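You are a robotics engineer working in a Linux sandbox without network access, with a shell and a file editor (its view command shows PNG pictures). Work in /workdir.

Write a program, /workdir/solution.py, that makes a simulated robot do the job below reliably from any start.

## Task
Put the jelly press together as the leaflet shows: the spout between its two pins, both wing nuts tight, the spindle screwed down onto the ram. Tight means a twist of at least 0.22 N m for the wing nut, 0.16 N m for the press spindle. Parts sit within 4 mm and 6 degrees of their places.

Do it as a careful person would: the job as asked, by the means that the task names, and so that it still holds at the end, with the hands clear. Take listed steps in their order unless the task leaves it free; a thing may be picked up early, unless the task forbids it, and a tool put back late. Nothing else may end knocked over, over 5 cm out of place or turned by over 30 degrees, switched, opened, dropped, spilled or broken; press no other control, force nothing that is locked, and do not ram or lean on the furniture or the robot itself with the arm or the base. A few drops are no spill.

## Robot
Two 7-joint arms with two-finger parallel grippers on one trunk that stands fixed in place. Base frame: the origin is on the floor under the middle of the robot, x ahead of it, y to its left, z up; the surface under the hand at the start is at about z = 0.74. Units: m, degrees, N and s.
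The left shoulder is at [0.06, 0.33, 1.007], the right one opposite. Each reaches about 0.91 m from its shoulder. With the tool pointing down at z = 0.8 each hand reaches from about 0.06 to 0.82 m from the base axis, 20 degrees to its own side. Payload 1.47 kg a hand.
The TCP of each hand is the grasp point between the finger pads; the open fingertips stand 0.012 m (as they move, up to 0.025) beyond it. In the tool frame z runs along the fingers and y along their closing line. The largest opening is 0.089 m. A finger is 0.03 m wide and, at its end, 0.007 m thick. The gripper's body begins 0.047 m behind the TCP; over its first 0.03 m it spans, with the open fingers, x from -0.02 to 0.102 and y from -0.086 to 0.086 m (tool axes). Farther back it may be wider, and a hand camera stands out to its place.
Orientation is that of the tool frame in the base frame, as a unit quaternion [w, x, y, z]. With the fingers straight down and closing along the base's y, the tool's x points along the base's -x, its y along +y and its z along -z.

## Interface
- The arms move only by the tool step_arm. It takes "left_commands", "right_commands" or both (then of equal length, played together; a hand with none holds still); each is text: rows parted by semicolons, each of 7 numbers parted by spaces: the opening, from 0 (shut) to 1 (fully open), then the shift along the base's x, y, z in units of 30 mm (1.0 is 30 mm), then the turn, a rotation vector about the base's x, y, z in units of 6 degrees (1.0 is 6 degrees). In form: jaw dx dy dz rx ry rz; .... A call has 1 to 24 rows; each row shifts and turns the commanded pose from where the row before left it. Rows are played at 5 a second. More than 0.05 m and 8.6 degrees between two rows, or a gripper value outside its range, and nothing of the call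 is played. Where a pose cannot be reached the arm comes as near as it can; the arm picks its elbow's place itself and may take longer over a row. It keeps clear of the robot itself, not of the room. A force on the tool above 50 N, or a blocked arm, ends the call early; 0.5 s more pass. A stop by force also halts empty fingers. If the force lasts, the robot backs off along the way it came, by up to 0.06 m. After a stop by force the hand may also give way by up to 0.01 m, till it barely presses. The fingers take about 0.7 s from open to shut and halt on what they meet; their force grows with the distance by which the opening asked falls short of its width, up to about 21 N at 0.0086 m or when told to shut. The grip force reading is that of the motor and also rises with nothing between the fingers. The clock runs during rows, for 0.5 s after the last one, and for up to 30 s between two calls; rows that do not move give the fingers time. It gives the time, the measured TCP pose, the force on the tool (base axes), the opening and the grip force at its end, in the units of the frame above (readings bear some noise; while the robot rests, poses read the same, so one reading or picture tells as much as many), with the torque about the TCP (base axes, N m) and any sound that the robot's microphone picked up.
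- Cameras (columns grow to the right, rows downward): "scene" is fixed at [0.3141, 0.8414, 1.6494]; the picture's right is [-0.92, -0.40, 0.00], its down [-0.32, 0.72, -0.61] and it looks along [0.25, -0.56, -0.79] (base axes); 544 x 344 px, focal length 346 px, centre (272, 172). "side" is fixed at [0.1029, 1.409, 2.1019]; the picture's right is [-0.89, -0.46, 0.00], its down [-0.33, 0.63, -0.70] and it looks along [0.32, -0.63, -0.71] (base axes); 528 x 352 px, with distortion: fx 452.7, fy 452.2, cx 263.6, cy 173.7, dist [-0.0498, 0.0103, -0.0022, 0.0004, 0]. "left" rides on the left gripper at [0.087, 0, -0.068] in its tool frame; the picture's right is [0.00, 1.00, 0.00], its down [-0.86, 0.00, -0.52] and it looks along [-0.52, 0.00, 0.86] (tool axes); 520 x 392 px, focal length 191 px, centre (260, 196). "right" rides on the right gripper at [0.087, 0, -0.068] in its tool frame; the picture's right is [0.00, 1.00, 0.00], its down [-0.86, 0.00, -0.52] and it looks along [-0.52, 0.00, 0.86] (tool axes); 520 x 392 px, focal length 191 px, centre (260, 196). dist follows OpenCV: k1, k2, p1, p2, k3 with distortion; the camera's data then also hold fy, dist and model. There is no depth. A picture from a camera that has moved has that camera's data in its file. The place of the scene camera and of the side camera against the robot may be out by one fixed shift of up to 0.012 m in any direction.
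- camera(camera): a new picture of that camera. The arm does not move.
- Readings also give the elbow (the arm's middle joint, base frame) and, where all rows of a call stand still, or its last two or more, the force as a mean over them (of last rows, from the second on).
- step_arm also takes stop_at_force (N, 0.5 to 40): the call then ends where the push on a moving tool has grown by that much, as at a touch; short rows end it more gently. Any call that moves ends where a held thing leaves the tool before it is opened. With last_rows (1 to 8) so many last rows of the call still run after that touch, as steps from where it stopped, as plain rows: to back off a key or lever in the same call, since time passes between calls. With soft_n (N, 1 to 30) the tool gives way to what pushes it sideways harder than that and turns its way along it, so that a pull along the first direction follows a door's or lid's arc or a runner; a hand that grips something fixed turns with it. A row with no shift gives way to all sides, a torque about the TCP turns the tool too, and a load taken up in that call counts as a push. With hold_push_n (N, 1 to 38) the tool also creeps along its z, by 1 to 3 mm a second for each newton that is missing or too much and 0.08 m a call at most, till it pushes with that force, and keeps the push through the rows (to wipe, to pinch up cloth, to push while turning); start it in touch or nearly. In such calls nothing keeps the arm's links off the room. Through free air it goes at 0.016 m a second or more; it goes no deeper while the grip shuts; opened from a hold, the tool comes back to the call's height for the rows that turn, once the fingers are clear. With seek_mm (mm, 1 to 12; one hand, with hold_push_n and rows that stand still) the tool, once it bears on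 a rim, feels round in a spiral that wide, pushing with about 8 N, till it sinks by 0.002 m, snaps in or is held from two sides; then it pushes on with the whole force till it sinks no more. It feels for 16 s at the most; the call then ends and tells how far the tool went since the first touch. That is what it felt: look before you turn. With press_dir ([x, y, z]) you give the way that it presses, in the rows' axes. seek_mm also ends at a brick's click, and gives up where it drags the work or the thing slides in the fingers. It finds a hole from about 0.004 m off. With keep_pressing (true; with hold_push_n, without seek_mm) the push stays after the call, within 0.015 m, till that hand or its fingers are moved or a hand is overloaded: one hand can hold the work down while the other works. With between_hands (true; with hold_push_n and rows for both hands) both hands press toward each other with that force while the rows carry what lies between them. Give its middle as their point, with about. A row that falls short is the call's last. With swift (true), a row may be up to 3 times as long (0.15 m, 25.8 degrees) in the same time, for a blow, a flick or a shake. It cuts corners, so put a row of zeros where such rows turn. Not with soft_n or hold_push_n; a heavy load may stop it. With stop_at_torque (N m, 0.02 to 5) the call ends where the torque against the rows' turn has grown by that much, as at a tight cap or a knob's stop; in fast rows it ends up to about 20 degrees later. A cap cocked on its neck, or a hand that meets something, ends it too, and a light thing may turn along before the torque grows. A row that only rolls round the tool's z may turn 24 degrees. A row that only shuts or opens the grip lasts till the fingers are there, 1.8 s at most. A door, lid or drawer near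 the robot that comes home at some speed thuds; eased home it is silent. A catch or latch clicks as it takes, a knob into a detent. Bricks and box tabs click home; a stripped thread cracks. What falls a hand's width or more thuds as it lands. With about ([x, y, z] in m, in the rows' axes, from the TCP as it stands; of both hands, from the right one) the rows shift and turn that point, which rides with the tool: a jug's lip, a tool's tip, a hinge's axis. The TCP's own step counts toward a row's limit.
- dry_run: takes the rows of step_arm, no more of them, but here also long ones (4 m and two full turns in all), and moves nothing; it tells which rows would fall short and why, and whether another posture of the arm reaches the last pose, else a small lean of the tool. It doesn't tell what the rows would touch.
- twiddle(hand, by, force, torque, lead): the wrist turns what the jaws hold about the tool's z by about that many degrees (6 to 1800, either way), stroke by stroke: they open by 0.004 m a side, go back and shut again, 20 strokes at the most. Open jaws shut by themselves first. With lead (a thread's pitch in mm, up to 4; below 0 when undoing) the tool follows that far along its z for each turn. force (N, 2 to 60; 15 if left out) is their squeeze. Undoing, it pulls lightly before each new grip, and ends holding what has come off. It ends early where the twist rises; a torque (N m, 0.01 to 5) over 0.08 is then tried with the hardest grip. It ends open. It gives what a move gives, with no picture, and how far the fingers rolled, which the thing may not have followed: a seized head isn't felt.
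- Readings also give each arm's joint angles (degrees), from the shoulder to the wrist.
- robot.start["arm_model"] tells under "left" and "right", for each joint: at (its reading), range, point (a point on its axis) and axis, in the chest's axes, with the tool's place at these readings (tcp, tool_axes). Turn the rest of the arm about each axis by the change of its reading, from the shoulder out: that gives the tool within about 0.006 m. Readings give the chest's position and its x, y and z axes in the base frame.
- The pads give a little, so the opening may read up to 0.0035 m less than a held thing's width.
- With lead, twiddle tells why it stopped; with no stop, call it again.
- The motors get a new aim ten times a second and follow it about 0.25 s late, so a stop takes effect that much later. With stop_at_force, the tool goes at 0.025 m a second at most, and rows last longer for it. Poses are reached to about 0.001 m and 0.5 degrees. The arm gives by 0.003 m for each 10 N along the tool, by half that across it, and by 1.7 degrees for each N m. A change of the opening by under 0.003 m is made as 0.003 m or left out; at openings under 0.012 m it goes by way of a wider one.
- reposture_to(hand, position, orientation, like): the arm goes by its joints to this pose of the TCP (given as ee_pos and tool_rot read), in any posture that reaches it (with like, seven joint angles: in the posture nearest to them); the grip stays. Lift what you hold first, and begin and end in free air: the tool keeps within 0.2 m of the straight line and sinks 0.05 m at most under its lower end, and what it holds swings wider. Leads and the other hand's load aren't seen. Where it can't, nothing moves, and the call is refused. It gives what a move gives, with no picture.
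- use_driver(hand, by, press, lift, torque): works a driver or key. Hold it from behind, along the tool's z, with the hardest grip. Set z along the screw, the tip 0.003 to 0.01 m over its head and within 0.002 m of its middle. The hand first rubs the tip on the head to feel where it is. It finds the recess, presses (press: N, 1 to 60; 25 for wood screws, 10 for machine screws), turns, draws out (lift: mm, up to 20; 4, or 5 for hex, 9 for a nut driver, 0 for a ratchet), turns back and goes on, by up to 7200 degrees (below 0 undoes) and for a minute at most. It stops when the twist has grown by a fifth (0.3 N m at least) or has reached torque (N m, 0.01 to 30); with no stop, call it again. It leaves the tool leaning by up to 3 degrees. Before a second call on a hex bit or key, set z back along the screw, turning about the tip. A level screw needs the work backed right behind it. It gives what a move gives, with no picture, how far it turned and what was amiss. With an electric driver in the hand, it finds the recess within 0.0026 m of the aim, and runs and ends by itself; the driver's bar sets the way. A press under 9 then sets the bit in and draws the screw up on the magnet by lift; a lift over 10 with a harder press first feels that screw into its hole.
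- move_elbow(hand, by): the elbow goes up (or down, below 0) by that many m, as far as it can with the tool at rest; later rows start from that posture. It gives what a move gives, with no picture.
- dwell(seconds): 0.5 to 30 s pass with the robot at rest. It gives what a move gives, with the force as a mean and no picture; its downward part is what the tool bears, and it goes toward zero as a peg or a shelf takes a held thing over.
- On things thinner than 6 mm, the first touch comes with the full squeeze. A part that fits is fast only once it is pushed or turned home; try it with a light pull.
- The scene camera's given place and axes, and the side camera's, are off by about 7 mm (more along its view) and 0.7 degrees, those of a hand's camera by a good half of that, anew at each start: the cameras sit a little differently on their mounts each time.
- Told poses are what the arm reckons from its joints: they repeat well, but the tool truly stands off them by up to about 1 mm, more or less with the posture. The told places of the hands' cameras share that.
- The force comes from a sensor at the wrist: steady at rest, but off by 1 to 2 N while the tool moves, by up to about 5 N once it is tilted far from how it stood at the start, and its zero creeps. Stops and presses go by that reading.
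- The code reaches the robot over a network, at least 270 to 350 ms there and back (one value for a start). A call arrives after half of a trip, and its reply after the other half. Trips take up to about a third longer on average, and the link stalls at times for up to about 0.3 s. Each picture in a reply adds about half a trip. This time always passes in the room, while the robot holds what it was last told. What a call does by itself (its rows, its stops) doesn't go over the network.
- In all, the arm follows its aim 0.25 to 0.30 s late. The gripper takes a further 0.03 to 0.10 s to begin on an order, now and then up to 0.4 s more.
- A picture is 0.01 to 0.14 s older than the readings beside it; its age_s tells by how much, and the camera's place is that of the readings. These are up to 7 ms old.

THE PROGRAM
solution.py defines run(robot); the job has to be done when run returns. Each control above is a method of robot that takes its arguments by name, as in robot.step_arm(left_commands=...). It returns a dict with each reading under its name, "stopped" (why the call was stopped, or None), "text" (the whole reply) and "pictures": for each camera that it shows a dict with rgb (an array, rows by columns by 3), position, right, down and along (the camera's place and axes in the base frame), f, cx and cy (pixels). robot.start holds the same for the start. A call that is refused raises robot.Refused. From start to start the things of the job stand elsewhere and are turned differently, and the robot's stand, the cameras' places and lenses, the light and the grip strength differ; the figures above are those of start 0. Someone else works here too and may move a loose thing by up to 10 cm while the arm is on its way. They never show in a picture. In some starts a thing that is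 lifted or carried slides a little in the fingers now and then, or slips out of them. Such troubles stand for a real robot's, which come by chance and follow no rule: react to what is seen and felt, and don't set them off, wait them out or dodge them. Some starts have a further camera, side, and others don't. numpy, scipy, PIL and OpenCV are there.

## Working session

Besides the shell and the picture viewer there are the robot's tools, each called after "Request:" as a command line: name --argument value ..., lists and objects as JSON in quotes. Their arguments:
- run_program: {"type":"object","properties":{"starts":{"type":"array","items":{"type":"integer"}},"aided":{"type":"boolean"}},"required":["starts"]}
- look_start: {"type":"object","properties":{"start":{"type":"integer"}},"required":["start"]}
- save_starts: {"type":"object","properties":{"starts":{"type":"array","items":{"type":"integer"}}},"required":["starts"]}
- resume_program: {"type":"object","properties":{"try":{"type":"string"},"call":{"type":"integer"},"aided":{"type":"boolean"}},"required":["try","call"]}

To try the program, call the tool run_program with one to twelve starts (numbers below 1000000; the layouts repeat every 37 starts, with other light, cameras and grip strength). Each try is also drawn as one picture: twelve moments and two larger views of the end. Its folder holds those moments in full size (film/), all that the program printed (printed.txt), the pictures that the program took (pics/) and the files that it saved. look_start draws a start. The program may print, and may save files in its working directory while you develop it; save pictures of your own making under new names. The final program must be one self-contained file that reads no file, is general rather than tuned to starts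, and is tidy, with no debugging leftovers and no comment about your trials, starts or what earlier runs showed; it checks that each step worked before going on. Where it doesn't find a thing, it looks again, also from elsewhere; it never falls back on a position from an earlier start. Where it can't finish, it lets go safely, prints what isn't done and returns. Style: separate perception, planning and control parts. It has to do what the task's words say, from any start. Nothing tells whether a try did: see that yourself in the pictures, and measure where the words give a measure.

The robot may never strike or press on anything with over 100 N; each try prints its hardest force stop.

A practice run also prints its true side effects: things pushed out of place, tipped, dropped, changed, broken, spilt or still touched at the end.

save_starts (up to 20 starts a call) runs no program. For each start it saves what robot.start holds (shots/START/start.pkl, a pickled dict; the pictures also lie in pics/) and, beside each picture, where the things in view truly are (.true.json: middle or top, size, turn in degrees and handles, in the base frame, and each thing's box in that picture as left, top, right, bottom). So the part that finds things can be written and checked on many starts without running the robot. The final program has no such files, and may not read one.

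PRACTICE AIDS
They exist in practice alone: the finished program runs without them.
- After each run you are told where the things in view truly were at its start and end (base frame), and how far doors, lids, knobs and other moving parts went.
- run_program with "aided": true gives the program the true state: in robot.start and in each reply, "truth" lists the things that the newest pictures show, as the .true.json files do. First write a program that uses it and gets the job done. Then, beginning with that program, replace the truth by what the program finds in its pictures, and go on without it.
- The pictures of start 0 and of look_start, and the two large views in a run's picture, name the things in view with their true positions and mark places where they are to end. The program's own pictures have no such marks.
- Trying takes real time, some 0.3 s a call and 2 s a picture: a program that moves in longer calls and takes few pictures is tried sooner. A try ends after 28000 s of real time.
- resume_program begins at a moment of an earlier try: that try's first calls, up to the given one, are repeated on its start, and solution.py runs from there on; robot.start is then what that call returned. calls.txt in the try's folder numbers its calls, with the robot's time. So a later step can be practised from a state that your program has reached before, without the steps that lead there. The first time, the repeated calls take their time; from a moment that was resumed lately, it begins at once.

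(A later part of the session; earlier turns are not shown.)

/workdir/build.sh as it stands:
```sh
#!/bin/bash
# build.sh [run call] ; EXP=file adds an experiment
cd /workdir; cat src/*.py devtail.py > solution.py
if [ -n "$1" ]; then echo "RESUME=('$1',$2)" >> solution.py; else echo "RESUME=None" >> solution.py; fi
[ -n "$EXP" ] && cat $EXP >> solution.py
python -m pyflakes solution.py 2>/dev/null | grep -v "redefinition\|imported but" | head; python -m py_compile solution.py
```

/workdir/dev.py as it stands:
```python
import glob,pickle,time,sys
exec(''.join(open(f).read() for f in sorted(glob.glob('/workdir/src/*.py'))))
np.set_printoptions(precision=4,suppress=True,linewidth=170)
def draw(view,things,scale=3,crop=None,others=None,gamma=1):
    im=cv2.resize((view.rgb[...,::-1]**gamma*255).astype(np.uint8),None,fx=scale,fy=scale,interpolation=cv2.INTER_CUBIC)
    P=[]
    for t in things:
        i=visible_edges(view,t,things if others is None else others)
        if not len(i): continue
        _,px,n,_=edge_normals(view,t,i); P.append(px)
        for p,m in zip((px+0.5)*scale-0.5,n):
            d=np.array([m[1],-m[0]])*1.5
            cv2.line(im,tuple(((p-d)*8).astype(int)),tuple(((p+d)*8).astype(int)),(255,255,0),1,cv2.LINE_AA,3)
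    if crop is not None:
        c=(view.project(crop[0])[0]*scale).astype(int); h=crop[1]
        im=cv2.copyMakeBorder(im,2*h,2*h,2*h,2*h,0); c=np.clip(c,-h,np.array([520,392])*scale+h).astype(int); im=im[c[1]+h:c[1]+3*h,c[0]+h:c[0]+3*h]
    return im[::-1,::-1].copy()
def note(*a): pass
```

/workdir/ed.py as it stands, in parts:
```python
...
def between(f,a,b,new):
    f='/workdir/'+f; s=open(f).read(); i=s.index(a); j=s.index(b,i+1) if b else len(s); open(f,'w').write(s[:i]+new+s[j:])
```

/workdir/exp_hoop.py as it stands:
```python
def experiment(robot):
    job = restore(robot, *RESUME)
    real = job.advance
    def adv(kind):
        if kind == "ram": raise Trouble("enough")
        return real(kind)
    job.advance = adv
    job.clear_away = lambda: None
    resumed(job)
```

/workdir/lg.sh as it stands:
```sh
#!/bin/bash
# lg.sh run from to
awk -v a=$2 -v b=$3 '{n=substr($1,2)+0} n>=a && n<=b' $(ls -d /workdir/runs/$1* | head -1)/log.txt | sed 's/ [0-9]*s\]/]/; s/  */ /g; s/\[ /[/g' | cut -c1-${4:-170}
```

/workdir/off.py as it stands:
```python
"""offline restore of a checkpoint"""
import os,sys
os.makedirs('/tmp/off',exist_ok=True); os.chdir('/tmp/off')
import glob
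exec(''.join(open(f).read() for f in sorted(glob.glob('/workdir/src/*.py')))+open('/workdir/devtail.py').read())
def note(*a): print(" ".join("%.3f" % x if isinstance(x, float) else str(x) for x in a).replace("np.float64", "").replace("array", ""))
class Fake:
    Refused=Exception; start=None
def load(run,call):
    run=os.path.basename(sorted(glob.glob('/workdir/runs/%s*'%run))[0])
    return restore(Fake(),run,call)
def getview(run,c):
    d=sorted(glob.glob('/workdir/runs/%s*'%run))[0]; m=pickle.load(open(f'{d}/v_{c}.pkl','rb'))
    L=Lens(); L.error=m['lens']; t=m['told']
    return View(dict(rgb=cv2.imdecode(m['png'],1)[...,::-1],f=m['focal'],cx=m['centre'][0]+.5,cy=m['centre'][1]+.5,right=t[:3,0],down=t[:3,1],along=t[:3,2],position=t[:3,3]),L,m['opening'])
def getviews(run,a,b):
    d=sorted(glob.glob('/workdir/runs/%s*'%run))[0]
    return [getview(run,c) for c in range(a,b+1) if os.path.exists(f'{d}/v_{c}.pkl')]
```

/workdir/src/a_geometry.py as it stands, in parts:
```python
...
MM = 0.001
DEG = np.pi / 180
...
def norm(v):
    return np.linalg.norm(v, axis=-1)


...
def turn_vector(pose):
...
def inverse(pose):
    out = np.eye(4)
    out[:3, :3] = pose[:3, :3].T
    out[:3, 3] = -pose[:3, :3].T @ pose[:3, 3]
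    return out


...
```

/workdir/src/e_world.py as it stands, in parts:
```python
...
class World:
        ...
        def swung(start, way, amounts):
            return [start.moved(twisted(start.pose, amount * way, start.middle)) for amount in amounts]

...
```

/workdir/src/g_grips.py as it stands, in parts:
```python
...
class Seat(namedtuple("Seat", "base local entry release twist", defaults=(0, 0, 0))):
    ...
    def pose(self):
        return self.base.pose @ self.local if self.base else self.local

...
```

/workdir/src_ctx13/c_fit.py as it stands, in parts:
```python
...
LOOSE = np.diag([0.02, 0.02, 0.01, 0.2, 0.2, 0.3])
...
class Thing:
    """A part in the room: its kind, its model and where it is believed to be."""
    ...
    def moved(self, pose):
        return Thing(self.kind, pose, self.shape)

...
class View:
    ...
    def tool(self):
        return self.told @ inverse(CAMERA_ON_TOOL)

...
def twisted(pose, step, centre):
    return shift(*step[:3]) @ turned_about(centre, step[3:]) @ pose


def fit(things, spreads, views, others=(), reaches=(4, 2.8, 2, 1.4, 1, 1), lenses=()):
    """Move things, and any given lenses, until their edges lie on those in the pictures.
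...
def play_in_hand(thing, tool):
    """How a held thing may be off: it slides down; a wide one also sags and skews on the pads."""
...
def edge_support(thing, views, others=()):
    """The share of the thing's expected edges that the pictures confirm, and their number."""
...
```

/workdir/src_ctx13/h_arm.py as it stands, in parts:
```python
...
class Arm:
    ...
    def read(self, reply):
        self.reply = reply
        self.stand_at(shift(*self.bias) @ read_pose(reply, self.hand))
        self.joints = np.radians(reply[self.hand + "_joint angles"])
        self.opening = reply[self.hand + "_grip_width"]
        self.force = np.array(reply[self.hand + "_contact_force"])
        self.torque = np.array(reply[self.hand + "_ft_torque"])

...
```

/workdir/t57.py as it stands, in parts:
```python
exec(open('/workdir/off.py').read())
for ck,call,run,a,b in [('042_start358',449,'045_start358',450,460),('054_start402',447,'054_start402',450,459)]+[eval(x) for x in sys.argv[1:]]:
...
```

View /workdir/v/a.png

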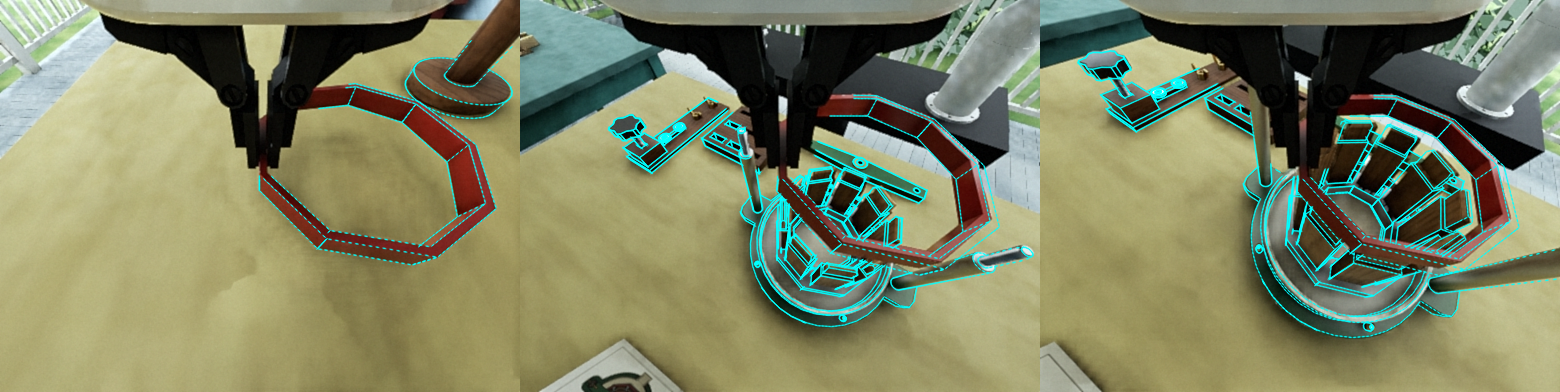

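```bash
cd /workdir && cat > t58.py <<'E'
exec(open('/workdir/off.py').read())
run='059_start358'
def things(c,key='things'):
    m=pickle.load(open(f'/workdir/runs/{run}/v_{c}.pkl','rb')); return [Thing(k,p) for k,p in m[key]]
for c in (697,700,703):
    v=getview(run,c); T=things(697); h=[t for t in T if t.kind=='hoop'][0]; o=[t for t in T if t is not h]
    h.pose=v.tool@inverse(getview(run,697).tool)@h.pose
    play=play_in_hand(h,v.tool); res=[]
    for d in np.arange(-2,15,2):
      for s in np.arange(-2,14,1):
        for k in (-8,-4,0,4,8):
            x=h.moved(twisted(h.pose,-d*play[:,0]+s*play[:,1]+k*play[:,4],h.middle)); res.append((edge_support(x,[v],o)[0],d,s,k,x))
    res.sort(key=lambda r:-r[0])
    for r in res[:4]:
        x=r[4]; fit([x],[LOOSE/5],[v],o); note(c,r[:4],edge_support(x,[v],o)[0],(x.middle-h.middle)@v.tool[:3,:3]/MM,turn_vector(x.pose@inverse(h.pose))@v.tool[:3,:3]/DEG)
E
export OMP_NUM_THREADS=1; python t58.py; cat runs/0[345]*/log.txt | grep "inhand hoop" | grep MOVED | cut -c1-110 | head -30
```

```text
697 ((0.5426132136100533), np.int64(6), np.int64(2), 0) 0.726 [-0.056  0.419  8.144] [-4.173  0.079  0.061]
697 ((0.4872102513754086), np.int64(0), np.int64(4), 0) 0.723 [-0.     0.521  8.003] [-4.392  0.062  0.063]
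697 ((0.4746705992512076), np.int64(2), np.int64(3), 0) 0.724 [-0.019  0.519  8.003] [-4.191  0.143  0.044]
697 ((0.43948329603121566), np.int64(4), np.int64(3), 0) 0.725 [-0.037  0.43   8.135] [-4.316  0.036  0.073]
700 ((0.5553557668625402), np.int64(6), np.int64(2), 0) 0.705 [-0.077  0.372  8.273] [-4.326  0.065  0.083]
700 ((0.5028961915267987), np.int64(2), np.int64(3), 0) 0.704 [-0.028  0.496  8.081] [-4.404  0.096  0.061]
700 ((0.48805321443191274), np.int64(0), np.int64(4), 0) 0.701 [0.015 0.563 7.988] [-4.637  0.04   0.065]
700 ((0.4383190611141882), np.int64(12), np.int64(0), 0) 0.486 [ 0.457  1.625 10.749] [-0.966 -0.165  0.11 ]
703 ((0.5059925876839537), np.int64(6), np.int64(2), 0) 0.684 [0.013 0.645 7.803] [-4.496 -0.255  0.033]
703 ((0.48252436315479075), np.int64(0), np.int64(4), 0) 0.688 [0.08  0.793 7.602] [-4.714 -0.25   0.006]
703 ((0.46526105044882987), np.int64(2), np.int64(3), 0) 0.681 [0.063 0.778 7.609] [-4.53  -0.17   0.008]
703 ((0.43778729996604604), np.int64(4), np.int64(2), 0) 0.676 [0.064 0.801 7.577] [-4.466 -0.102  0.002]
[404 77s] inhand hoop 0.290 0.730 [-1.9  0.1  1.6] [ 0.6 -0.1  0. ] MOVED
[387 104s] inhand hoop 0.530 0.810 [-1.3  0.  -1.3] [0.4 0.2 0.7] MOVED
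[463 84s] inhand hoop 0.240 0.470 [-0.3 -0.5 16.4] [ 5.5 -0.3  0.5] MOVED
[466 84s] inhand hoop 0.480 0.670 [ 0.1 -0.2 -1.9] [ 2.  -0.2 -0.4] MOVED
[398 88s] inhand hoop 0.110 0.650 [0.  1.1 8.7] [-5.  -0.  -0.1] MOVED
[435 5s] inhand hoop 0.210 0.340 [-4.5  1.   3.1] [-1.7 -0.1 -1.1] MOVED
[440 6s] inhand hoop 0.520 0.610 [ 0.6 -0.8 -1.9] [-0.   0.1  1.3] MOVED
[443 6s] inhand hoop 0.610 0.700 [ 0.8 -0.6 -1.7] [ 0.2 -0.2  1.1] MOVED
[409 86s] inhand hoop 0.500 0.790 [-1.4  0.2  0.8] [-0.7  0.1 -1.1] MOVED
[493 98s] inhand hoop 0.300 0.830 [-1.6  0.  -2.3] [ 2.4 -0.2 -1.2] MOVED
[447 93s] inhand hoop 0.270 0.770 [-2.5  0.4 -1.5] [-2.4  0.3  1.3] MOVED
[437 98s] inhand hoop 0.160 0.600 [4.  0.7 1.4] [ 1.6 -0.4 -3.6] MOVED
[515 105s] inhand hoop 0.220 0.760 [-4.4  0.1 -3.6] [ 4.  -0.2 -3. ] MOVED
[408 85s] inhand hoop 0.200 0.770 [-4.1 -0.1 -3.1] [ 3.4 -0.5 -3.1] MOVED
[341 95s] inhand hoop 0.050 0.460 [-21.4   2.9   7.2] [  2.5  -0.8 -10.3] MOVED
[343 95s] inhand hoop 0.310 0.480 [-2.6  1.5 -0.4] [ 0.6 -0.4 -2.1] MOVED
[346 96s] inhand hoop 0.500 0.600 [ 1.6  0.7 -1.1] [-0.8 -0.3 -1. ] MOVED
[445 93s] inhand hoop 0.320 0.830 [-2.5 -0.3 -0.8] [ 2.  -0.2 -1. ] MOVED
[489 107s] inhand hoop 0.050 0.220 [-16.   -1.5  10.7] [-1.1  0.3  7.2] MOVED
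[491 108s] inhand hoop 0.230 0.390 [-12.8  -1.9   6.8] [-3.5 -0.4  4.8] MOVED
[585 115s] inhand hoop 0.220 0.400 [ 1.4  0.1 -0.6] [-1.6  0.3 -1.4] MOVED
[594 117s] inhand hoop 0.250 0.370 [-4.3 -0.   0.2] [ 2.2 -0.5  3.4] MOVED
[697 129s] inhand hoop 0.130 0.370 [3.2 0.3 5.6] [-5.1  0.5  2.5] MOVED
[778 159s] inhand hoop 0.200 0.360 [ 3.5  0.2 -2. ] [-1.8 -0.  -2.6] MOVED
```

```bash
cd /workdir && cat > e1.py <<'E'
from ed import *
between('src/e_world.py','        def swung(start, way, amounts):','        steady, trials = thing.moved','''        sags = np.arange(-3 if thing.kind == "spindle" else -1, 5.1, 0.5)
        trials = [thing.moved(twisted(thing.pose, play[:, :2] @ (-drop, sag), thing.middle))
                  for drop in np.arange(-2, 15, 1.5)
                  for sag in (sags if norm(play[3:, 1]) > 0.5 * DEG else [0])]
''')
E
python e1.py; grep -n "def check_in_hand" -A24 src_ctx12/e_world.py | cut -c1-130 | head -16;  EXP=exp_hoop.py ./build.sh 054_start402 447
```

```text
179:    def check_in_hand(self, thing, view):
180-        """Refit a held thing; far only if the picture clearly shows that it has slid."""
181-        others, play = self.besides(thing), play_in_hand(thing, view.tool)
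182-
183-        def support(trial):
184-            return edge_support(trial, [view], others)[0]
185-
186-        sags = np.arange(-3 if thing.kind == "spindle" else -1, 3.1, 0.5) if norm(play[3:, 1]) > 0.5 * DEG else [0]
187-        trials = [thing.moved(raised(twisted(thing.pose, sag * play[:, 1], thing.middle), -drop))
188-                  for drop in np.arange(-2, 15, 1.5) * MM for sag in sags]
189-        steady, trials = thing.moved(thing.pose), sorted(trials, key=support)[-3:]
190-        fit([steady], [play * 0.3], [view], others, (2, 1.4, 1, 1))
191-        for trial in trials:
192-            fit([trial], [play], [view], others, (4, 2.8, 2, 1.4, 1, 1))
193-        slid = max(trials, key=support)
194-        best = slid if support(slid) > support(steady) + 0.04 else steady
```

Request:
resume_program --try "054_start402" --call 447

```text
start 402: the program ran to its end; ended at 1377 s after 108 calls; force stops 0; side effects: none; picture: runs/060_start402/film.png
truly, at the start (base frame, m): jelly press stand middle [0.648, 0.268, 0.835], turned -88.0 degrees; juice pan middle [0.525, 0.629, 0.75], turned -151.0 degrees; socket ring middle [0.804, 0.515, 0.749], turned -87.0 degrees; oak stave middle [0.502, 0.12, 0.787], turned -161.0 degrees; oak stave middle [0.446, -0.047, 0.787], turned -41.0 degrees; oak stave middle [0.684, 0.07, 0.787], turned 0.0 degrees; oak stave middle [0.615, -0.256, 0.787], turned -17.0 degrees; oak stave middle [0.648, -0.027, 0.787], turned -91.0 degrees; oak stave middle [0.608, -0.124, 0.76], turned 179.0 degrees; oak stave middle [0.443, 0.111, 0.787], turned -58.0 degrees; oak stave middle [0.426, 0.03, 0.787], turned -12.0 degrees; oak stave middle [0.431, -0.165, 0.787], turned -176.0 degrees;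 basket hoop middle [0.805, -0.002, 0.748], turned 177.0 degrees; wooden ram middle [0.814, 0.68, 0.788], turned -138.0 degrees; press yoke middle [0.465, 0.276, 0.751], turned -92.0 degrees; thick washer middle [0.643, -0.15, 0.758], turned -90.0 degrees
truly, at the end (base frame, m): jelly press stand middle [0.648, 0.268, 0.835], turned -88.0 degrees; juice pan middle [0.634, 0.267, 0.782], turned -88.0 degrees; socket ring middle [0.648, 0.265, 0.785], turned 152.0 degrees; oak stave middle [0.637, 0.322, 0.827], turned 12.0 degrees; oak stave middle [0.605, 0.302, 0.827], turned -128.0 degrees; oak stave middle [0.642, 0.212, 0.827], turned 172.0 degrees; oak stave middle [0.593, 0.265, 0.827], turned -87.0 degrees; oak stave middle [0.701, 0.289, 0.827], turned -68.0 degrees; oak stave middle [0.702, 0.25, 0.827], turned -108.0 degrees; oak stave middle [0.679, 0.22, 0.827], turned 32.0 degrees; oak stave middle [0.675, 0.316, 0.827], turned -28.0 degrees; oak stave middle [0.608, 0.229, 0.827], turned -48.0 degrees; basket hoop middle [0.651, 0.266, 0.865], turned -128.0 degrees; wooden ram middle [0.814, 0.68, 0.788], turned -138.0 degrees; press yoke middle [0.465, 0.276, 0.751], turned -92.0 degrees; thick washer middle [0.601, -0.143, 0.756], turned -91.0 degrees
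Setback: the hoop is not where it was
Setback: the hoop was not gripped well
Stopped: enough
undone: ['ram', 'yoke', 'washer', 'nut', 'spindle']
```

```bash
cd /workdir && ./lg.sh 060_start402 440 900 150 | grep -i "hoop\|LOST\|TAKE\|RELAY\|gone\|found\|no route" | grep -v "CHECKP" | head -40; (export OMP_NUM_THREADS=1; python t27.py 0 > t27a.txt 2>&1 & python t27.py 1 > t27b.txt 2>&1 &) ; ./build.sh
```

```text
[448] TAKE left hoop [0.648 0.268 0.962] tilt 0 lean 0 width 0.004 opening 0.026
[450] confirm hoop 0.030 [0.21 0.075 -0.001] 0.030 [0.542 -0.719 -0.601] [-0. 0. 0.176]
[450] LOST the hoop is not where it was
[461] hoop 0.024 0.510 [0.648 0.268 0.962] [0.616 0.301 0.845] 0.460 60.057
[461] no route for left hoop on [0.653 0.296 0.922] -98.401 20.000
[461] TAKE left hoop [0.616 0.301 0.845] tilt 60 lean 20 width 0.004 opening 0.026
[464] confirm hoop 0.470 [0.019 -0.059 0. ] 0.470 [0.009 -0.02 0. ] [0. 0. -0.294]
[467] confirm hoop 0.490 [-0.054 0.076 0. ] 0.490 [-0.061 0.084 0. ] [-0. 0. -0.025]
[472] LOST the hoop was not gripped well
[483] hoop 0.032 0.473 [0.591 0.305 0.894] [0.591 0.31 0.798] 36.072 9.978
[486] TAKE left hoop [0.591 0.31 0.798] tilt 10 lean 10 width 0.004 opening 0.026
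[488] confirm hoop 0.490 [0.075 -0.42 0. ] 0.490 [0.087 -0.517 0. ] [0. -0. 0.412]
[491] confirm hoop 0.440 [0.148 0.434 0. ] 0.440 [0.181 0.475 0. ] [-0. 0. -0.53]
[496] inhand hoop 0.770 0.790 [-0.4 -0.1 0. ] [-0.3 0.2 -0.1] 
[499] inhand hoop 0.830 0.830 [-0.2 -0. 0.1] [-0.1 -0. 0. ] 
[502] inhand hoop 0.850 0.850 [-0. -0. 0.] [-0.1 -0. 0. ] 
[505] inhand hoop 0.830 0.830 [-0. -0. 0.] [-0. -0. -0.] 
[509] RELAY to [0.56 0.525 0.74 ] 0.000
[518] found hoop [((0.59), ([0.563, 0.525, 0.748]), 0)]
[518] TAKE left hoop [0.563 0.525 0.748] tilt 0 lean 0 width 0.004 opening 0.026
[521] confirm hoop 0.660 [-0.146 0.255 0. ] 0.660 [-0.182 0.275 0. ] [0. 0. 0.031]
[524] confirm hoop 0.620 [0.23 -0.197 0. ] 0.620 [0.259 -0.212 0. ] [0. 0. -0.101]
[529] inhand hoop 0.600 0.790 [-0.1 -0.3 0.7] [0.8 0.1 0.1] 
[532] inhand hoop 0.770 0.790 [0.1 -0. 0.3] [0.3 0.1 -0. ] 
[535] inhand hoop 0.790 0.800 [-0. -0. 0.2] [0.1 0. 0. ] 
[538] inhand hoop 0.770 0.770 [0. -0. 0.1] [0.1 0. -0. ] 
[544] confirm hoop 0.470 [0.069 -0.062 -0.013] 0.480 [0.092 -0.177 -0.198] [-0.026 -0.167 -0.083]
[544] SEATED hoop True [-0.02 -0.093 -0.013] [-0.015 -0.017 -0.004]
[555] hoop 0.457 0.303 [0.648 0.265 0.865] [0.647 0.266 0.868] 0.189 3.287
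```

```bash
cd /workdir && while pgrep -f t27.py >/dev/null; do sleep 10; done; cat t27a.txt t27b.txt | cut -c1-170 | head -50
```

```text
0 R6 [put was l w22/36 lean20,20] [put nut l w45/67 lean20,20] [relay nut r w45/67 lean10,52 tilt36] [put spi l w50/72 lean45,45] 19s
2 R6 [relay nut r w45/67 lean10,52 tilt36] [relay spi r w53/75 lean45,45 tilt90] [put spi l w53/75 lean55,35] 19s
4 R6 [relay nut r w45/67 lean27,41 tilt36] [put spi r w53/75 lean35,55] 25s
6 R6 [relay sta l w12/26 lean35,55] [relay nut r w45/67 lean10,52 tilt36] [relay spi r w53/75 lean10,10 tilt90] [put spi l w53/75 lean45,45] 20s
8 R9 [relay sta l w12/26 lean0,0 tilt90] [relay sta l w12/34 lean45,45] [relay spi r w15/37 lean10,10 tilt90] [put spi l w53/75 lean55,35] 31s
10 R6 [relay sta l w12/26 lean1,0 tilt90] [relay sta l w12/34 lean55,35] [relay spi r w53/75 lean35,35 tilt90] [put spi l w53/75 lean55,35] 32s
12 R4 [put spi r w50/72 lean20,20] 15s
14 R3  13s
16 R10 [relay nut r w45/67 lean20,21 tilt98] [relay nut r w45/67 lean10,52 tilt36] [put spi r w50/72 lean27,27] 29s
18 R9 [relay nut l w45/59 lean10,52 tilt36] [relay nut l w45/67 lean10,52 tilt36] [put spi l w50/72 lean27,27] 28s
20 R2 [put spi r w50/72 lean10,10] 14s
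22 R9 [put spi r w53/75 lean35,55] 23s
24 R5 [relay nut l w45/67 lean10,52 tilt36] [relay nut l w45/67 lean10,52 tilt36] [put spi l w50/72 lean10,10] 26s
26 R5 [relay sta l w12/34 lean35,55] [put was l w22/44 lean10,10] [put nut l w3/25 lean10,10] [relay spi r w53/75 lean0,0 tilt90] [put spi l w53/75 lean55,35] 19s
28 R5 [relay spi r w12/34 lean10,10 tilt90] [put spi l w53/75 lean45,45] 18s
30 R4 [relay spi r w53/75 lean20,20 tilt90] [put spi l w53/75 lean35,55] 16s
32 R6 [relay sta l w31/53 lean55,50] [put spi l w53/58 lean45,45] 19s
34 R5 [relay sta r w27/41 lean35,54 lev] [put spi r w53/75 lean35,55] 16s
36 R6 [relay sta r w31/39 lean45,45] [relay nut l w45/67 lean10,52 tilt36] [relay spi r w15/37 lean0,0 tilt90] [put spi l w53/75 lean55,35] 19s
1 R7 [relay nut r w45/67 lean37,25 tilt36] [put spi l w50/72 lean27,27] 25s
3 R4 [relay nut l w45/67 lean10,52 tilt36] [put spi l w50/72 lean20,20] 22s
5 R3 [relay nut r w45/67 lean27,35 tilt36] [put spi l w50/72 lean10,10] 19s
7 R3  15s
9 R9 [relay nut r w22/44 lean10,13 tilt98 lev] [relay nut r w45/67 lean10,52 tilt36] [put spi r w50/72 lean20,20] 45s
11 R6 [relay nut r w45/67 lean20,56 tilt24] [relay nut r w45/67 lean13,18 tilt98] [relay nut r w45/67 lean10,52 tilt36] 58s
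13 R3 [put spi l w50/72 lean10,10] 15s
15 R5 [relay nut l w45/67 lean14,50 tilt36] [put spi r w53/75 lean35,55] 24s
17 R5 [put was l w22/44 lean20,20] [put nut l w3/25 lean20,20] [relay spi r w15/37 lean20,20 tilt90] [put spi l w53/75 lean55,35] 18s
19 R1 [put was l w22/44 lean10,10] [put nut l w3/25 lean10,10] [put spi r w53/75 lean45,45] 13s
21 R4 [put nut l w3/25 lean10,10] [relay nut l w45/59 lean35,27 tilt36] [put spi l w50/72 lean27,27] 20s
23 R8 [put pan l w6/28 lean10,10] [relay sta r w31/45 lean1,0 tilt90] [relay sta r w31/53 lean35,55] [relay spi r w15/37 lean45,45 tilt90] [put spi l w53/75 lean35,55] 35
25 R2 [put spi l w50/72 lean20,20] 14s
27 R7 [put pan l w6/28 lean20,20] [put sta l w31/53 lean10,10] [put sta l w6/28 lean10,10] [put was r w22/44 lean10,10] [put nut l w3/25 lean10,10] [put spi r w50/72 lean
29 R2 [put spi r w53/75 lean35,55] 13s
31 R4 [relay nut l w45/67 lean10,52 tilt36] [put spi l w50/72 lean27,27] 16s
33 R3 [relay sta r w12/34 lean45,45] [relay nut l w45/67 lean10,52 tilt36] [put spi r w50/72 lean10,10] 18s
35 R5 [put pan l w6/28 lean10,10] [relay nut r w45/67 lean13,53 tilt36] [relay spi r w53/67 lean0,0 tilt90] [put spi l w53/75 lean45,45] 18s
```

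Request:
run_program --starts '[407,433,439,441,413,415,417,430,440,443]'

```text
start 407: the program ran to its end; ended at 2346 s after 973 calls; force stops 0; side effects: none; picture: runs/061_start407/film.png
truly, at the start (base frame, m): jelly press stand middle [0.703, 0.205, 0.835], turned -10.0 degrees; juice pan middle [0.55, 0.505, 0.75], turned 171.0 degrees; socket ring middle [0.797, 0.439, 0.749], turned 174.0 degrees; oak stave middle [0.504, 0.053, 0.787], turned 27.0 degrees; oak stave middle [0.442, 0.063, 0.787], turned 38.0 degrees; oak stave middle [0.793, -0.153, 0.787], turned -117.0 degrees; oak stave middle [0.441, -0.061, 0.787], turned -76.0 degrees; oak stave middle [0.454, 0.175, 0.787], turned -98.0 degrees; oak stave middle [0.5, -0.167, 0.787], turned 179.0 degrees; oak stave middle [0.555, -0.16, 0.787], turned -168.0 degrees; oak stave middle [0.629, -0.044, 0.787], turned 80.0 degrees; oak stave middle [0.681, -0.136, 0.787], turned 104.0 degrees; basket hoop middle [0.741, -0.021, 0.748], turned -97.0 degrees; wooden ram middle [0.852, 0.636, 0.788], turned -161.0 degrees; press yoke middle [0.504, 0.225, 0.751], turned -94.0 degrees; thick washer middle [0.608, -0.244, 0.758], turned -80.0 degrees
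truly, at the end (base frame, m): jelly press stand middle [0.703, 0.205, 0.835], turned -10.0 degrees; juice pan middle [0.7, 0.19, 0.782], turned -11.0 degrees; socket ring middle [0.7, 0.204, 0.785], turned 110.0 degrees; oak stave middle [0.659, 0.241, 0.827], turned 50.0 degrees; oak stave middle [0.755, 0.224, 0.827], turned 110.0 degrees; oak stave middle [0.73, 0.253, 0.827], turned -30.0 degrees; oak stave middle [0.66, 0.168, 0.827], turned -50.0 degrees; oak stave middle [0.647, 0.204, 0.827], turned -90.0 degrees; oak stave middle [0.73, 0.156, 0.827], turned 30.0 degrees; oak stave middle [0.693, 0.26, 0.827], turned -170.0 degrees; oak stave middle [0.755, 0.185, 0.827], turned 70.0 degrees; oak stave middle [0.693, 0.149, 0.827], turned 170.0 degrees; basket hoop middle [0.704, 0.205, 0.865], turned -50.0 degrees; wooden ram middle [0.702, 0.205, 0.842], turned 169.0 degrees; press yoke middle [0.704, 0.205, 0.911], turned -10.0 degrees; thick washer middle [0.814, 0.184, 0.918], turned -59.0 degrees
Setback: the nut slipped out of the fingers
The press is put together.

start 433: the program ran to its end; ended at 2281 s after 948 calls; force stops 0; side effects: none; picture: runs/061_start433/film.png
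truly, at the start (base frame, m): jelly press stand middle [0.649, 0.271, 0.835], turned -173.0 degrees; juice pan middle [0.465, 0.537, 0.75], turned -4.0 degrees; socket ring middle [0.667, 0.495, 0.749], turned -79.0 degrees; oak stave middle [0.376, 0.027, 0.787], turned 65.0 degrees; oak stave middle [0.394, -0.109, 0.755], turned -97.0 degrees; oak stave middle [0.475, 0.198, 0.787], turned 91.0 degrees; oak stave middle [0.575, -0.242, 0.787], turned -33.0 degrees; oak stave middle [0.56, 0.101, 0.787], turned -172.0 degrees; oak stave middle [0.787, -0.17, 0.787], turned -14.0 degrees; oak stave middle [0.592, -0.077, 0.787], turned -173.0 degrees; oak stave middle [0.391, 0.165, 0.787], turned 108.0 degrees; oak stave middle [0.389, 0.098, 0.787], turned 177.0 degrees; basket hoop middle [0.698, -0.007, 0.748], turned 4.0 degrees; wooden ram middle [0.676, 0.656, 0.788], turned -157.0 degrees; press yoke middle [0.435, 0.25, 0.751], turned -90.0 degrees; thick washer middle [0.565, -0.149, 0.758], turned -91.0 degrees
truly, at the end (base frame, m): jelly press stand middle [0.65, 0.271, 0.835], turned -173.0 degrees; juice pan middle [0.648, 0.285, 0.782], turned -173.0 degrees; socket ring middle [0.648, 0.269, 0.785], turned 107.0 degrees; oak stave middle [0.609, 0.308, 0.827], turned -133.0 degrees; oak stave middle [0.643, 0.325, 0.827], turned 7.0 degrees; oak stave middle [0.594, 0.273, 0.827], turned 87.0 degrees; oak stave middle [0.675, 0.22, 0.827], turned 27.0 degrees; oak stave middle [0.704, 0.286, 0.827], turned 107.0 degrees; oak stave middle [0.638, 0.215, 0.827], turned 167.0 degrees; oak stave middle [0.681, 0.316, 0.827], turned 147.0 degrees; oak stave middle [0.702, 0.248, 0.827], turned 67.0 degrees; oak stave middle [0.606, 0.236,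 0.827], turned 127.0 degrees; basket hoop middle [0.648, 0.27, 0.865], turned 66.0 degrees; wooden ram middle [0.65, 0.269, 0.842], turned 60.0 degrees; press yoke middle [0.65, 0.271, 0.911], turned 7.0 degrees; thick washer middle [0.761, 0.284, 0.918], turned -146.0 degrees
The press is put together.

start 439: the program ran to its end; ended at 119 s after 40 calls; force stops 0; side effects: none; picture: runs/061_start439/film.png
truly, at the start (base frame, m): jelly press stand middle [0.648, 0.268, 0.835], turned -88.0 degrees; juice pan middle [0.525, 0.629, 0.75], turned -151.0 degrees; socket ring middle [0.804, 0.515, 0.749], turned -87.0 degrees; oak stave middle [0.502, 0.12, 0.787], turned -161.0 degrees; oak stave middle [0.446, -0.047, 0.787], turned -41.0 degrees; oak stave middle [0.684, 0.07, 0.787], turned 0.0 degrees; oak stave middle [0.615, -0.256, 0.787], turned -17.0 degrees; oak stave middle [0.648, -0.027, 0.787], turned -91.0 degrees; oak stave middle [0.608, -0.124, 0.76], turned 179.0 degrees; oak stave middle [0.443, 0.111, 0.787], turned -58.0 degrees; oak stave middle [0.426, 0.03, 0.787], turned -12.0 degrees; oak stave middle [0.431, -0.165, 0.787], turned -176.0 degrees; basket hoop middle [0.805, -0.002, 0.748], turned 177.0 degrees; wooden ram middle [0.814, 0.68, 0.788], turned -138.0 degrees; press yoke middle [0.465, 0.276, 0.751], turned -92.0 degrees; thick washer middle [0.643, -0.15, 0.758], turned -90.0 degrees
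truly, at the end (base frame, m): jelly press stand middle [0.648, 0.268, 0.835], turned -88.0 degrees; juice pan middle [0.525, 0.629, 0.75], turned -151.0 degrees; socket ring middle [0.804, 0.515, 0.749], turned -87.0 degrees; oak stave middle [0.502, 0.12, 0.787], turned -161.0 degrees; oak stave middle [0.446, -0.047, 0.787], turned -41.0 degrees; oak stave middle [0.684, 0.07, 0.787], turned 0.0 degrees; oak stave middle [0.615, -0.256, 0.787], turned -17.0 degrees; oak stave middle [0.648, -0.027, 0.787], turned -91.0 degrees; oak stave middle [0.608, -0.124, 0.76], turned 179.0 degrees; oak stave middle [0.443, 0.111, 0.787], turned -58.0 degrees; oak stave middle [0.426, 0.03, 0.787], turned -12.0 degrees; oak stave middle [0.431, -0.165, 0.787], turned -176.0 degrees; basket hoop middle [0.805, -0.002, 0.748], turned 177.0 degrees; wooden ram middle [0.814, 0.68, 0.788], turned -138.0 degrees; press yoke middle [0.465, 0.276, 0.751], turned -92.0 degrees; thick washer middle [0.643, -0.15, 0.758], turned -90.0 degrees
Stopped: the table is not in sight
Not done: stand, pan, ring, stave, hoop, ram, yoke, washer, nut, spindle

start 441: the program ran to its end; ended at 2388 s after 959 calls; force stops 0; side effects: none; picture: runs/061_start441/film.png
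truly, at the start (base frame, m): jelly press stand middle [0.616, 0.128, 0.835], turned -90.0 degrees; juice pan middle [0.492, 0.439, 0.75], turned -89.0 degrees; socket ring middle [0.699, 0.452, 0.749], turned -101.0 degrees; oak stave middle [0.384, -0.198, 0.787], turned -123.0 degrees; oak stave middle [0.502, 0.299, 0.787], turned 23.0 degrees; oak stave middle [0.461, 0.152, 0.787], turned 66.0 degrees; oak stave middle [0.521, -0.203, 0.751], turned 83.0 degrees; oak stave middle [0.397, -0.32, 0.787], turned -9.0 degrees; oak stave middle [0.759, 0.118, 0.787], turned 74.0 degrees; oak stave middle [0.473, 0.089, 0.787], turned 169.0 degrees; oak stave middle [0.446, -0.37, 0.787], turned -54.0 degrees; oak stave middle [0.59, -0.33, 0.787], turned -128.0 degrees; basket hoop middle [0.722, -0.114, 0.748], turned 95.0 degrees; wooden ram middle [0.69, 0.675, 0.788], turned 154.0 degrees; press yoke middle [0.39, 0.159, 0.751], turned -84.0 degrees; thick washer middle [0.553, -0.252, 0.758], turned -90.0 degrees
truly, at the end (base frame, m): jelly press stand middle [0.616, 0.128, 0.835], turned -90.0 degrees; juice pan middle [0.601, 0.128, 0.782], turned -90.0 degrees; socket ring middle [0.616, 0.126, 0.785], turned -171.0 degrees; oak stave middle [0.644, 0.176, 0.827], turned -31.0 degrees; oak stave middle [0.644, 0.079, 0.827], turned 29.0 degrees; oak stave middle [0.607, 0.183, 0.827], turned -171.0 degrees; oak stave middle [0.668, 0.108, 0.827], turned 69.0 degrees; oak stave middle [0.573, 0.093, 0.827], turned 129.0 degrees; oak stave middle [0.669, 0.146, 0.827], turned 109.0 degrees; oak stave middle [0.605, 0.073, 0.827], turned 169.0 degrees; oak stave middle [0.56, 0.129, 0.827], turned 89.0 degrees; oak stave middle [0.574, 0.164, 0.827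], turned -131.0 degrees; basket hoop middle [0.616, 0.126, 0.865], turned -171.0 degrees; wooden ram middle [0.616, 0.128, 0.842], turned 124.0 degrees; press yoke middle [0.616, 0.127, 0.911], turned 90.0 degrees; thick washer middle [0.615, 0.016, 0.918], turned -153.0 degrees
The press is put together.

start 413: the program ran to its end; ended at 2419 s after 996 calls; force stops 0; side effects: none; picture: runs/061_start413/film.png
truly, at the start (base frame, m): jelly press stand middle [0.615, 0.25, 0.835], turned -90.0 degrees; juice pan middle [0.46, 0.546, 0.75], turned -141.0 degrees; socket ring middle [0.713, 0.478, 0.749], turned -86.0 degrees; oak stave middle [0.604, -0.001, 0.787], turned -142.0 degrees; oak stave middle [0.38, -0.053, 0.787], turned 96.0 degrees; oak stave middle [0.756, 0.268, 0.787], turned 94.0 degrees; oak stave middle [0.581, 0.053, 0.787], turned 4.0 degrees; oak stave middle [0.444, -0.07, 0.787], turned -175.0 degrees; oak stave middle [0.474, 0.244, 0.787], turned 94.0 degrees; oak stave middle [0.382, 0.062, 0.755], turned 104.0 degrees; oak stave middle [0.575, -0.23, 0.787], turned 0.0 degrees; oak stave middle [0.526, -0.291, 0.787], turned 122.0 degrees; basket hoop middle [0.723, 0.006, 0.748], turned -20.0 degrees; wooden ram middle [0.682, 0.696, 0.788], turned 57.0 degrees; press yoke middle [0.423, 0.247, 0.751], turned -93.0 degrees; thick washer middle [0.551, -0.14, 0.758], turned -90.0 degrees
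truly, at the end (base frame, m): jelly press stand middle [0.615, 0.25, 0.835], turned -90.0 degrees; juice pan middle [0.6, 0.25, 0.782], turned -90.0 degrees; socket ring middle [0.616, 0.248, 0.785], turned -169.0 degrees; oak stave middle [0.644, 0.201, 0.827], turned -150.0 degrees; oak stave middle [0.573, 0.214, 0.827], turned 131.0 degrees; oak stave middle [0.572, 0.286, 0.827], turned 51.0 degrees; oak stave middle [0.605, 0.305, 0.827], turned 10.0 degrees; oak stave middle [0.643, 0.299, 0.827], turned 150.0 degrees; oak stave middle [0.606, 0.194, 0.827], turned -10.0 degrees; oak stave middle [0.56, 0.25, 0.827], turned 91.0 degrees; oak stave middle [0.668, 0.27, 0.827], turned -70.0 degrees; oak stave middle [0.668, 0.232, 0.827], turned 70.0 degrees; basket hoop middle [0.616, 0.247, 0.865], turned -170.0 degrees; wooden ram middle [0.617, 0.25, 0.842], turned -3.0 degrees; press yoke middle [0.615, 0.25, 0.911], turned 90.0 degrees; thick washer middle [0.615, 0.138, 0.918], turned -177.0 degrees
The press is put together.

start 415: the program ran to its end; ended at 2844 s after 1169 calls; force stops 0; side effects: none; picture: runs/061_start415/film.png
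truly, at the start (base frame, m): jelly press stand middle [0.618, 0.148, 0.835], turned -91.0 degrees; juice pan middle [0.517, 0.404, 0.75], turned -92.0 degrees; socket ring middle [0.73, 0.397, 0.749], turned -175.0 degrees; oak stave middle [0.409, 0.059, 0.787], turned -79.0 degrees; oak stave middle [0.658, -0.356, 0.787], turned -65.0 degrees; oak stave middle [0.768, 0.219, 0.787], turned 98.0 degrees; oak stave middle [0.378, -0.185, 0.787], turned -152.0 degrees; oak stave middle [0.39, 0.109, 0.787], turned -51.0 degrees; oak stave middle [0.812, -0.016, 0.787], turned -40.0 degrees; oak stave middle [0.616, -0.006, 0.755], turned 33.0 degrees; oak stave middle [0.545, -0.316, 0.787], turned 16.0 degrees; oak stave middle [0.816, -0.249, 0.787], turned 170.0 degrees; basket hoop middle [0.667, -0.095, 0.748], turned -90.0 degrees; wooden ram middle [0.765, 0.605, 0.788], turned 111.0 degrees; press yoke middle [0.462, 0.136, 0.751], turned -90.0 degrees; thick washer middle [0.551, -0.25, 0.758], turned -90.0 degrees
truly, at the end (base frame, m): jelly press stand middle [0.618, 0.148, 0.835], turned -91.0 degrees; juice pan middle [0.605, 0.147, 0.782], turned -91.0 degrees; socket ring middle [0.617, 0.146, 0.785], turned 109.0 degrees; oak stave middle [0.61, 0.202, 0.827], turned 9.0 degrees; oak stave middle [0.577, 0.183, 0.827], turned 49.0 degrees; oak stave middle [0.649, 0.195, 0.827], turned 149.0 degrees; oak stave middle [0.609, 0.091, 0.827], turned 169.0 degrees; oak stave middle [0.646, 0.097, 0.827], turned 29.0 degrees; oak stave middle [0.673, 0.165, 0.827], turned -71.0 degrees; oak stave middle [0.563, 0.148, 0.827], turned -91.0 degrees; oak stave middle [0.576, 0.111, 0.827], turned 129.0 degrees; oak stave middle [0.672, 0.126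, 0.827], turned -111.0 degrees; basket hoop middle [0.621, 0.145, 0.865], turned -131.0 degrees; wooden ram middle [0.62, 0.147, 0.842], turned 50.0 degrees; press yoke middle [0.619, 0.148, 0.911], turned 89.0 degrees; thick washer middle [0.621, 0.26, 0.918], turned -177.0 degrees
Setback: the hoop does not look seated
The press is put together.

start 417: the program ran to its end; ended at 2452 s after 1011 calls; force stops 0; side effects: none; picture: runs/061_start417/film.png
truly, at the start (base frame, m): jelly press stand middle [0.637, 0.194, 0.835], turned -95.0 degrees; juice pan middle [0.486, 0.506, 0.75], turned 63.0 degrees; socket ring middle [0.73, 0.45, 0.749], turned -96.0 degrees; oak stave middle [0.385, -0.218, 0.787], turned -91.0 degrees; oak stave middle [0.389, 0.161, 0.787], turned 92.0 degrees; oak stave middle [0.531, 0.048, 0.755], turned 12.0 degrees; oak stave middle [0.476, 0.245, 0.787], turned -96.0 degrees; oak stave middle [0.488, 0.081, 0.787], turned 176.0 degrees; oak stave middle [0.381, 0.107, 0.787], turned -54.0 degrees; oak stave middle [0.38, -0.042, 0.787], turned -86.0 degrees; oak stave middle [0.767, -0.26, 0.787], turned 26.0 degrees; oak stave middle [0.535, -0.096, 0.795], turned -90.0 degrees; basket hoop middle [0.656, -0.064, 0.748], turned -95.0 degrees; wooden ram middle [0.704, 0.63, 0.788], turned -120.0 degrees; press yoke middle [0.435, 0.2, 0.751], turned -90.0 degrees; thick washer middle [0.551, -0.2, 0.758], turned -90.0 degrees
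truly, at the end (base frame, m): jelly press stand middle [0.637, 0.194, 0.835], turned -95.0 degrees; juice pan middle [0.623, 0.195, 0.782], turned -95.0 degrees; socket ring middle [0.638, 0.192, 0.785], turned 145.0 degrees; oak stave middle [0.693, 0.207, 0.827], turned -75.0 degrees; oak stave middle [0.671, 0.239, 0.827], turned 145.0 degrees; oak stave middle [0.583, 0.199, 0.827], turned 85.0 degrees; oak stave middle [0.635, 0.249, 0.827], turned 5.0 degrees; oak stave middle [0.624, 0.139, 0.827], turned 165.0 degrees; oak stave middle [0.6, 0.233, 0.827], turned -135.0 degrees; oak stave middle [0.593, 0.161, 0.827], turned -55.0 degrees; oak stave middle [0.689, 0.169, 0.827], turned -115.0 degrees; oak stave middle [0.662, 0.142, 0.827], turned 25.0 degrees; basket hoop middle [0.638, 0.192, 0.865], turned 144.0 degrees; wooden ram middle [0.639, 0.193, 0.842], turned 135.0 degrees; press yoke middle [0.637, 0.193, 0.911], turned 85.0 degrees; thick washer middle [0.646, 0.305, 0.918], turned -91.0 degrees
The press is put together.

start 430: the program ran to its end; ended at 2485 s after 1030 calls; force stops 0; side effects: none; picture: runs/061_start430/film.png
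truly, at the start (base frame, m): jelly press stand middle [0.665, 0.1, 0.835], turned -90.0 degrees; juice pan middle [0.549, 0.366, 0.75], turned 91.0 degrees; socket ring middle [0.797, 0.365, 0.749], turned -89.0 degrees; oak stave middle [0.426, -0.235, 0.787], turned 129.0 degrees; oak stave middle [0.519, -0.053, 0.787], turned -178.0 degrees; oak stave middle [0.585, -0.104, 0.795], turned -90.0 degrees; oak stave middle [0.471, -0.055, 0.787], turned 176.0 degrees; oak stave middle [0.618, -0.247, 0.746], turned 87.0 degrees; oak stave middle [0.834, 0.064, 0.787], turned 126.0 degrees; oak stave middle [0.587, -0.414, 0.787], turned 178.0 degrees; oak stave middle [0.51, -0.409, 0.787], turned -6.0 degrees; oak stave middle [0.669, -0.383, 0.787], turned -142.0 degrees; basket hoop middle [0.75, -0.141, 0.748], turned -82.0 degrees; wooden ram middle [0.655, 0.572, 0.788], turned -11.0 degrees; press yoke middle [0.473, 0.118, 0.751], turned -79.0 degrees; thick washer middle [0.601, -0.3, 0.758], turned -90.0 degrees
truly, at the end (base frame, m): jelly press stand middle [0.665, 0.1, 0.835], turned -90.0 degrees; juice pan middle [0.651, 0.1, 0.782], turned -90.0 degrees; socket ring middle [0.668, 0.1, 0.785], turned -90.0 degrees; oak stave middle [0.656, 0.045, 0.827], turned -10.0 degrees; oak stave middle [0.694, 0.051, 0.827], turned -150.0 degrees; oak stave middle [0.656, 0.155, 0.827], turned 10.0 degrees; oak stave middle [0.694, 0.148, 0.827], turned 150.0 degrees; oak stave middle [0.61, 0.1, 0.827], turned -89.0 degrees; oak stave middle [0.719, 0.119, 0.827], turned -70.0 degrees; oak stave middle [0.623, 0.136, 0.827], turned 50.0 degrees; oak stave middle [0.719, 0.081, 0.827], turned 70.0 degrees; oak stave middle [0.623, 0.064, 0.827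], turned -50.0 degrees; basket hoop middle [0.667, 0.101, 0.865], turned -50.0 degrees; wooden ram middle [0.667, 0.099, 0.842], turned -139.0 degrees; press yoke middle [0.665, 0.1, 0.911], turned 90.0 degrees; thick washer middle [0.665, 0.212, 0.918], turned -177.0 degrees
The press is put together.

start 440: the program ran to its end; ended at 2534 s after 1015 calls; force stops 0; side effects: none; picture: runs/061_start440/film.png
truly, at the start (base frame, m): jelly press stand middle [0.572, 0.138, 0.835], turned 91.0 degrees; juice pan middle [0.43, 0.435, 0.75], turned -89.0 degrees; socket ring middle [0.641, 0.422, 0.749], turned -87.0 degrees; oak stave middle [0.429, 0.155, 0.787], turned 58.0 degrees; oak stave middle [0.495, -0.116, 0.755], turned -61.0 degrees; oak stave middle [0.356, 0.04, 0.787], turned 101.0 degrees; oak stave middle [0.371, 0.22, 0.787], turned 104.0 degrees; oak stave middle [0.578, -0.332, 0.787], turned 84.0 degrees; oak stave middle [0.696, -0.246, 0.787], turned -13.0 degrees; oak stave middle [0.276, -0.173, 0.787], turned 3.0 degrees; oak stave middle [0.365, -0.33, 0.787], turned 25.0 degrees; oak stave middle [0.429, 0.062, 0.787], turned 155.0 degrees; basket hoop middle [0.576, -0.091, 0.748], turned -83.0 degrees; wooden ram middle [0.579, 0.652, 0.788], turned -149.0 degrees; press yoke middle [0.308, 0.137, 0.751], turned 89.0 degrees; thick washer middle [0.451, -0.25, 0.758], turned -90.0 degrees
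truly, at the end (base frame, m): jelly press stand middle [0.572, 0.138, 0.835], turned 91.0 degrees; juice pan middle [0.587, 0.14, 0.782], turned 91.0 degrees; socket ring middle [0.575, 0.139, 0.785], turned -109.0 degrees; oak stave middle [0.582, 0.194, 0.827], turned 171.0 degrees; oak stave middle [0.629, 0.14, 0.827], turned 91.0 degrees; oak stave middle [0.545, 0.091, 0.827], turned 151.0 degrees; oak stave middle [0.544, 0.188, 0.827], turned -149.0 degrees; oak stave middle [0.519, 0.158, 0.827], turned 71.0 degrees; oak stave middle [0.615, 0.104, 0.827], turned -129.0 degrees; oak stave middle [0.615, 0.176, 0.827], turned 131.0 degrees; oak stave middle [0.52, 0.12, 0.827], turned 111.0 degrees; oak stave middle [0.583, 0.084, 0.827], turned -169.0 degrees; basket hoop middle [0.57, 0.14, 0.865], turned 90.0 degrees; wooden ram middle [0.571, 0.138, 0.842], turned -148.0 degrees; press yoke middle [0.572, 0.139, 0.911], turned 91.0 degrees; thick washer middle [0.57, 0.25, 0.918], turned 4.0 degrees
Setback: the stave slipped out of the fingers
Setback: the nut slipped out of the fingers
The press is put together.

start 443: the program ran to its end; ended at 2646 s after 1078 calls; force stops 0; side effects: none; picture: runs/061_start443/film.png
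truly, at the start (base frame, m): jelly press stand middle [0.598, 0.09, 0.835], turned -98.0 degrees; juice pan middle [0.53, 0.469, 0.75], turned -4.0 degrees; socket ring middle [0.726, 0.358, 0.749], turned -80.0 degrees; oak stave middle [0.395, -0.232, 0.787], turned 16.0 degrees; oak stave middle [0.605, -0.194, 0.746], turned 41.0 degrees; oak stave middle [0.397, -0.092, 0.787], turned 82.0 degrees; oak stave middle [0.607, -0.393, 0.787], turned -144.0 degrees; oak stave middle [0.761, -0.393, 0.787], turned 32.0 degrees; oak stave middle [0.418, -0.018, 0.787], turned 120.0 degrees; oak stave middle [0.462, -0.404, 0.787], turned -47.0 degrees; oak stave middle [0.39, -0.181, 0.787], turned 56.0 degrees; oak stave middle [0.535, -0.196, 0.795], turned -90.0 degrees; basket hoop middle [0.69, -0.157, 0.748], turned -90.0 degrees; wooden ram middle [0.777, 0.541, 0.788], turned 161.0 degrees; press yoke middle [0.439, 0.17, 0.751], turned -90.0 degrees; thick washer middle [0.551, -0.3, 0.758], turned -90.0 degrees
truly, at the end (base frame, m): jelly press stand middle [0.598, 0.091, 0.835], turned -98.0 degrees; juice pan middle [0.583, 0.092, 0.782], turned -97.0 degrees; socket ring middle [0.599, 0.087, 0.785], turned -177.0 degrees; oak stave middle [0.551, 0.059, 0.827], turned 123.0 degrees; oak stave middle [0.543, 0.096, 0.827], turned -97.0 degrees; oak stave middle [0.596, 0.145, 0.827], turned -177.0 degrees; oak stave middle [0.56, 0.13, 0.827], turned -137.0 degrees; oak stave middle [0.653, 0.102, 0.827], turned 102.0 degrees; oak stave middle [0.582, 0.036, 0.827], turned -17.0 degrees; oak stave middle [0.648, 0.064, 0.827], turned 63.0 degrees; oak stave middle [0.632, 0.134, 0.827], turned 143.0 degrees; oak stave middle [0.621, 0.038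, 0.827], turned 23.0 degrees; basket hoop middle [0.599, 0.092, 0.865], turned -17.0 degrees; wooden ram middle [0.599, 0.09, 0.842], turned 122.0 degrees; press yoke middle [0.599, 0.09, 0.911], turned 82.0 degrees; thick washer middle [0.583, -0.02, 0.918], turned -157.0 degrees
Setback: the washer does not look seated
The press is put together.
```

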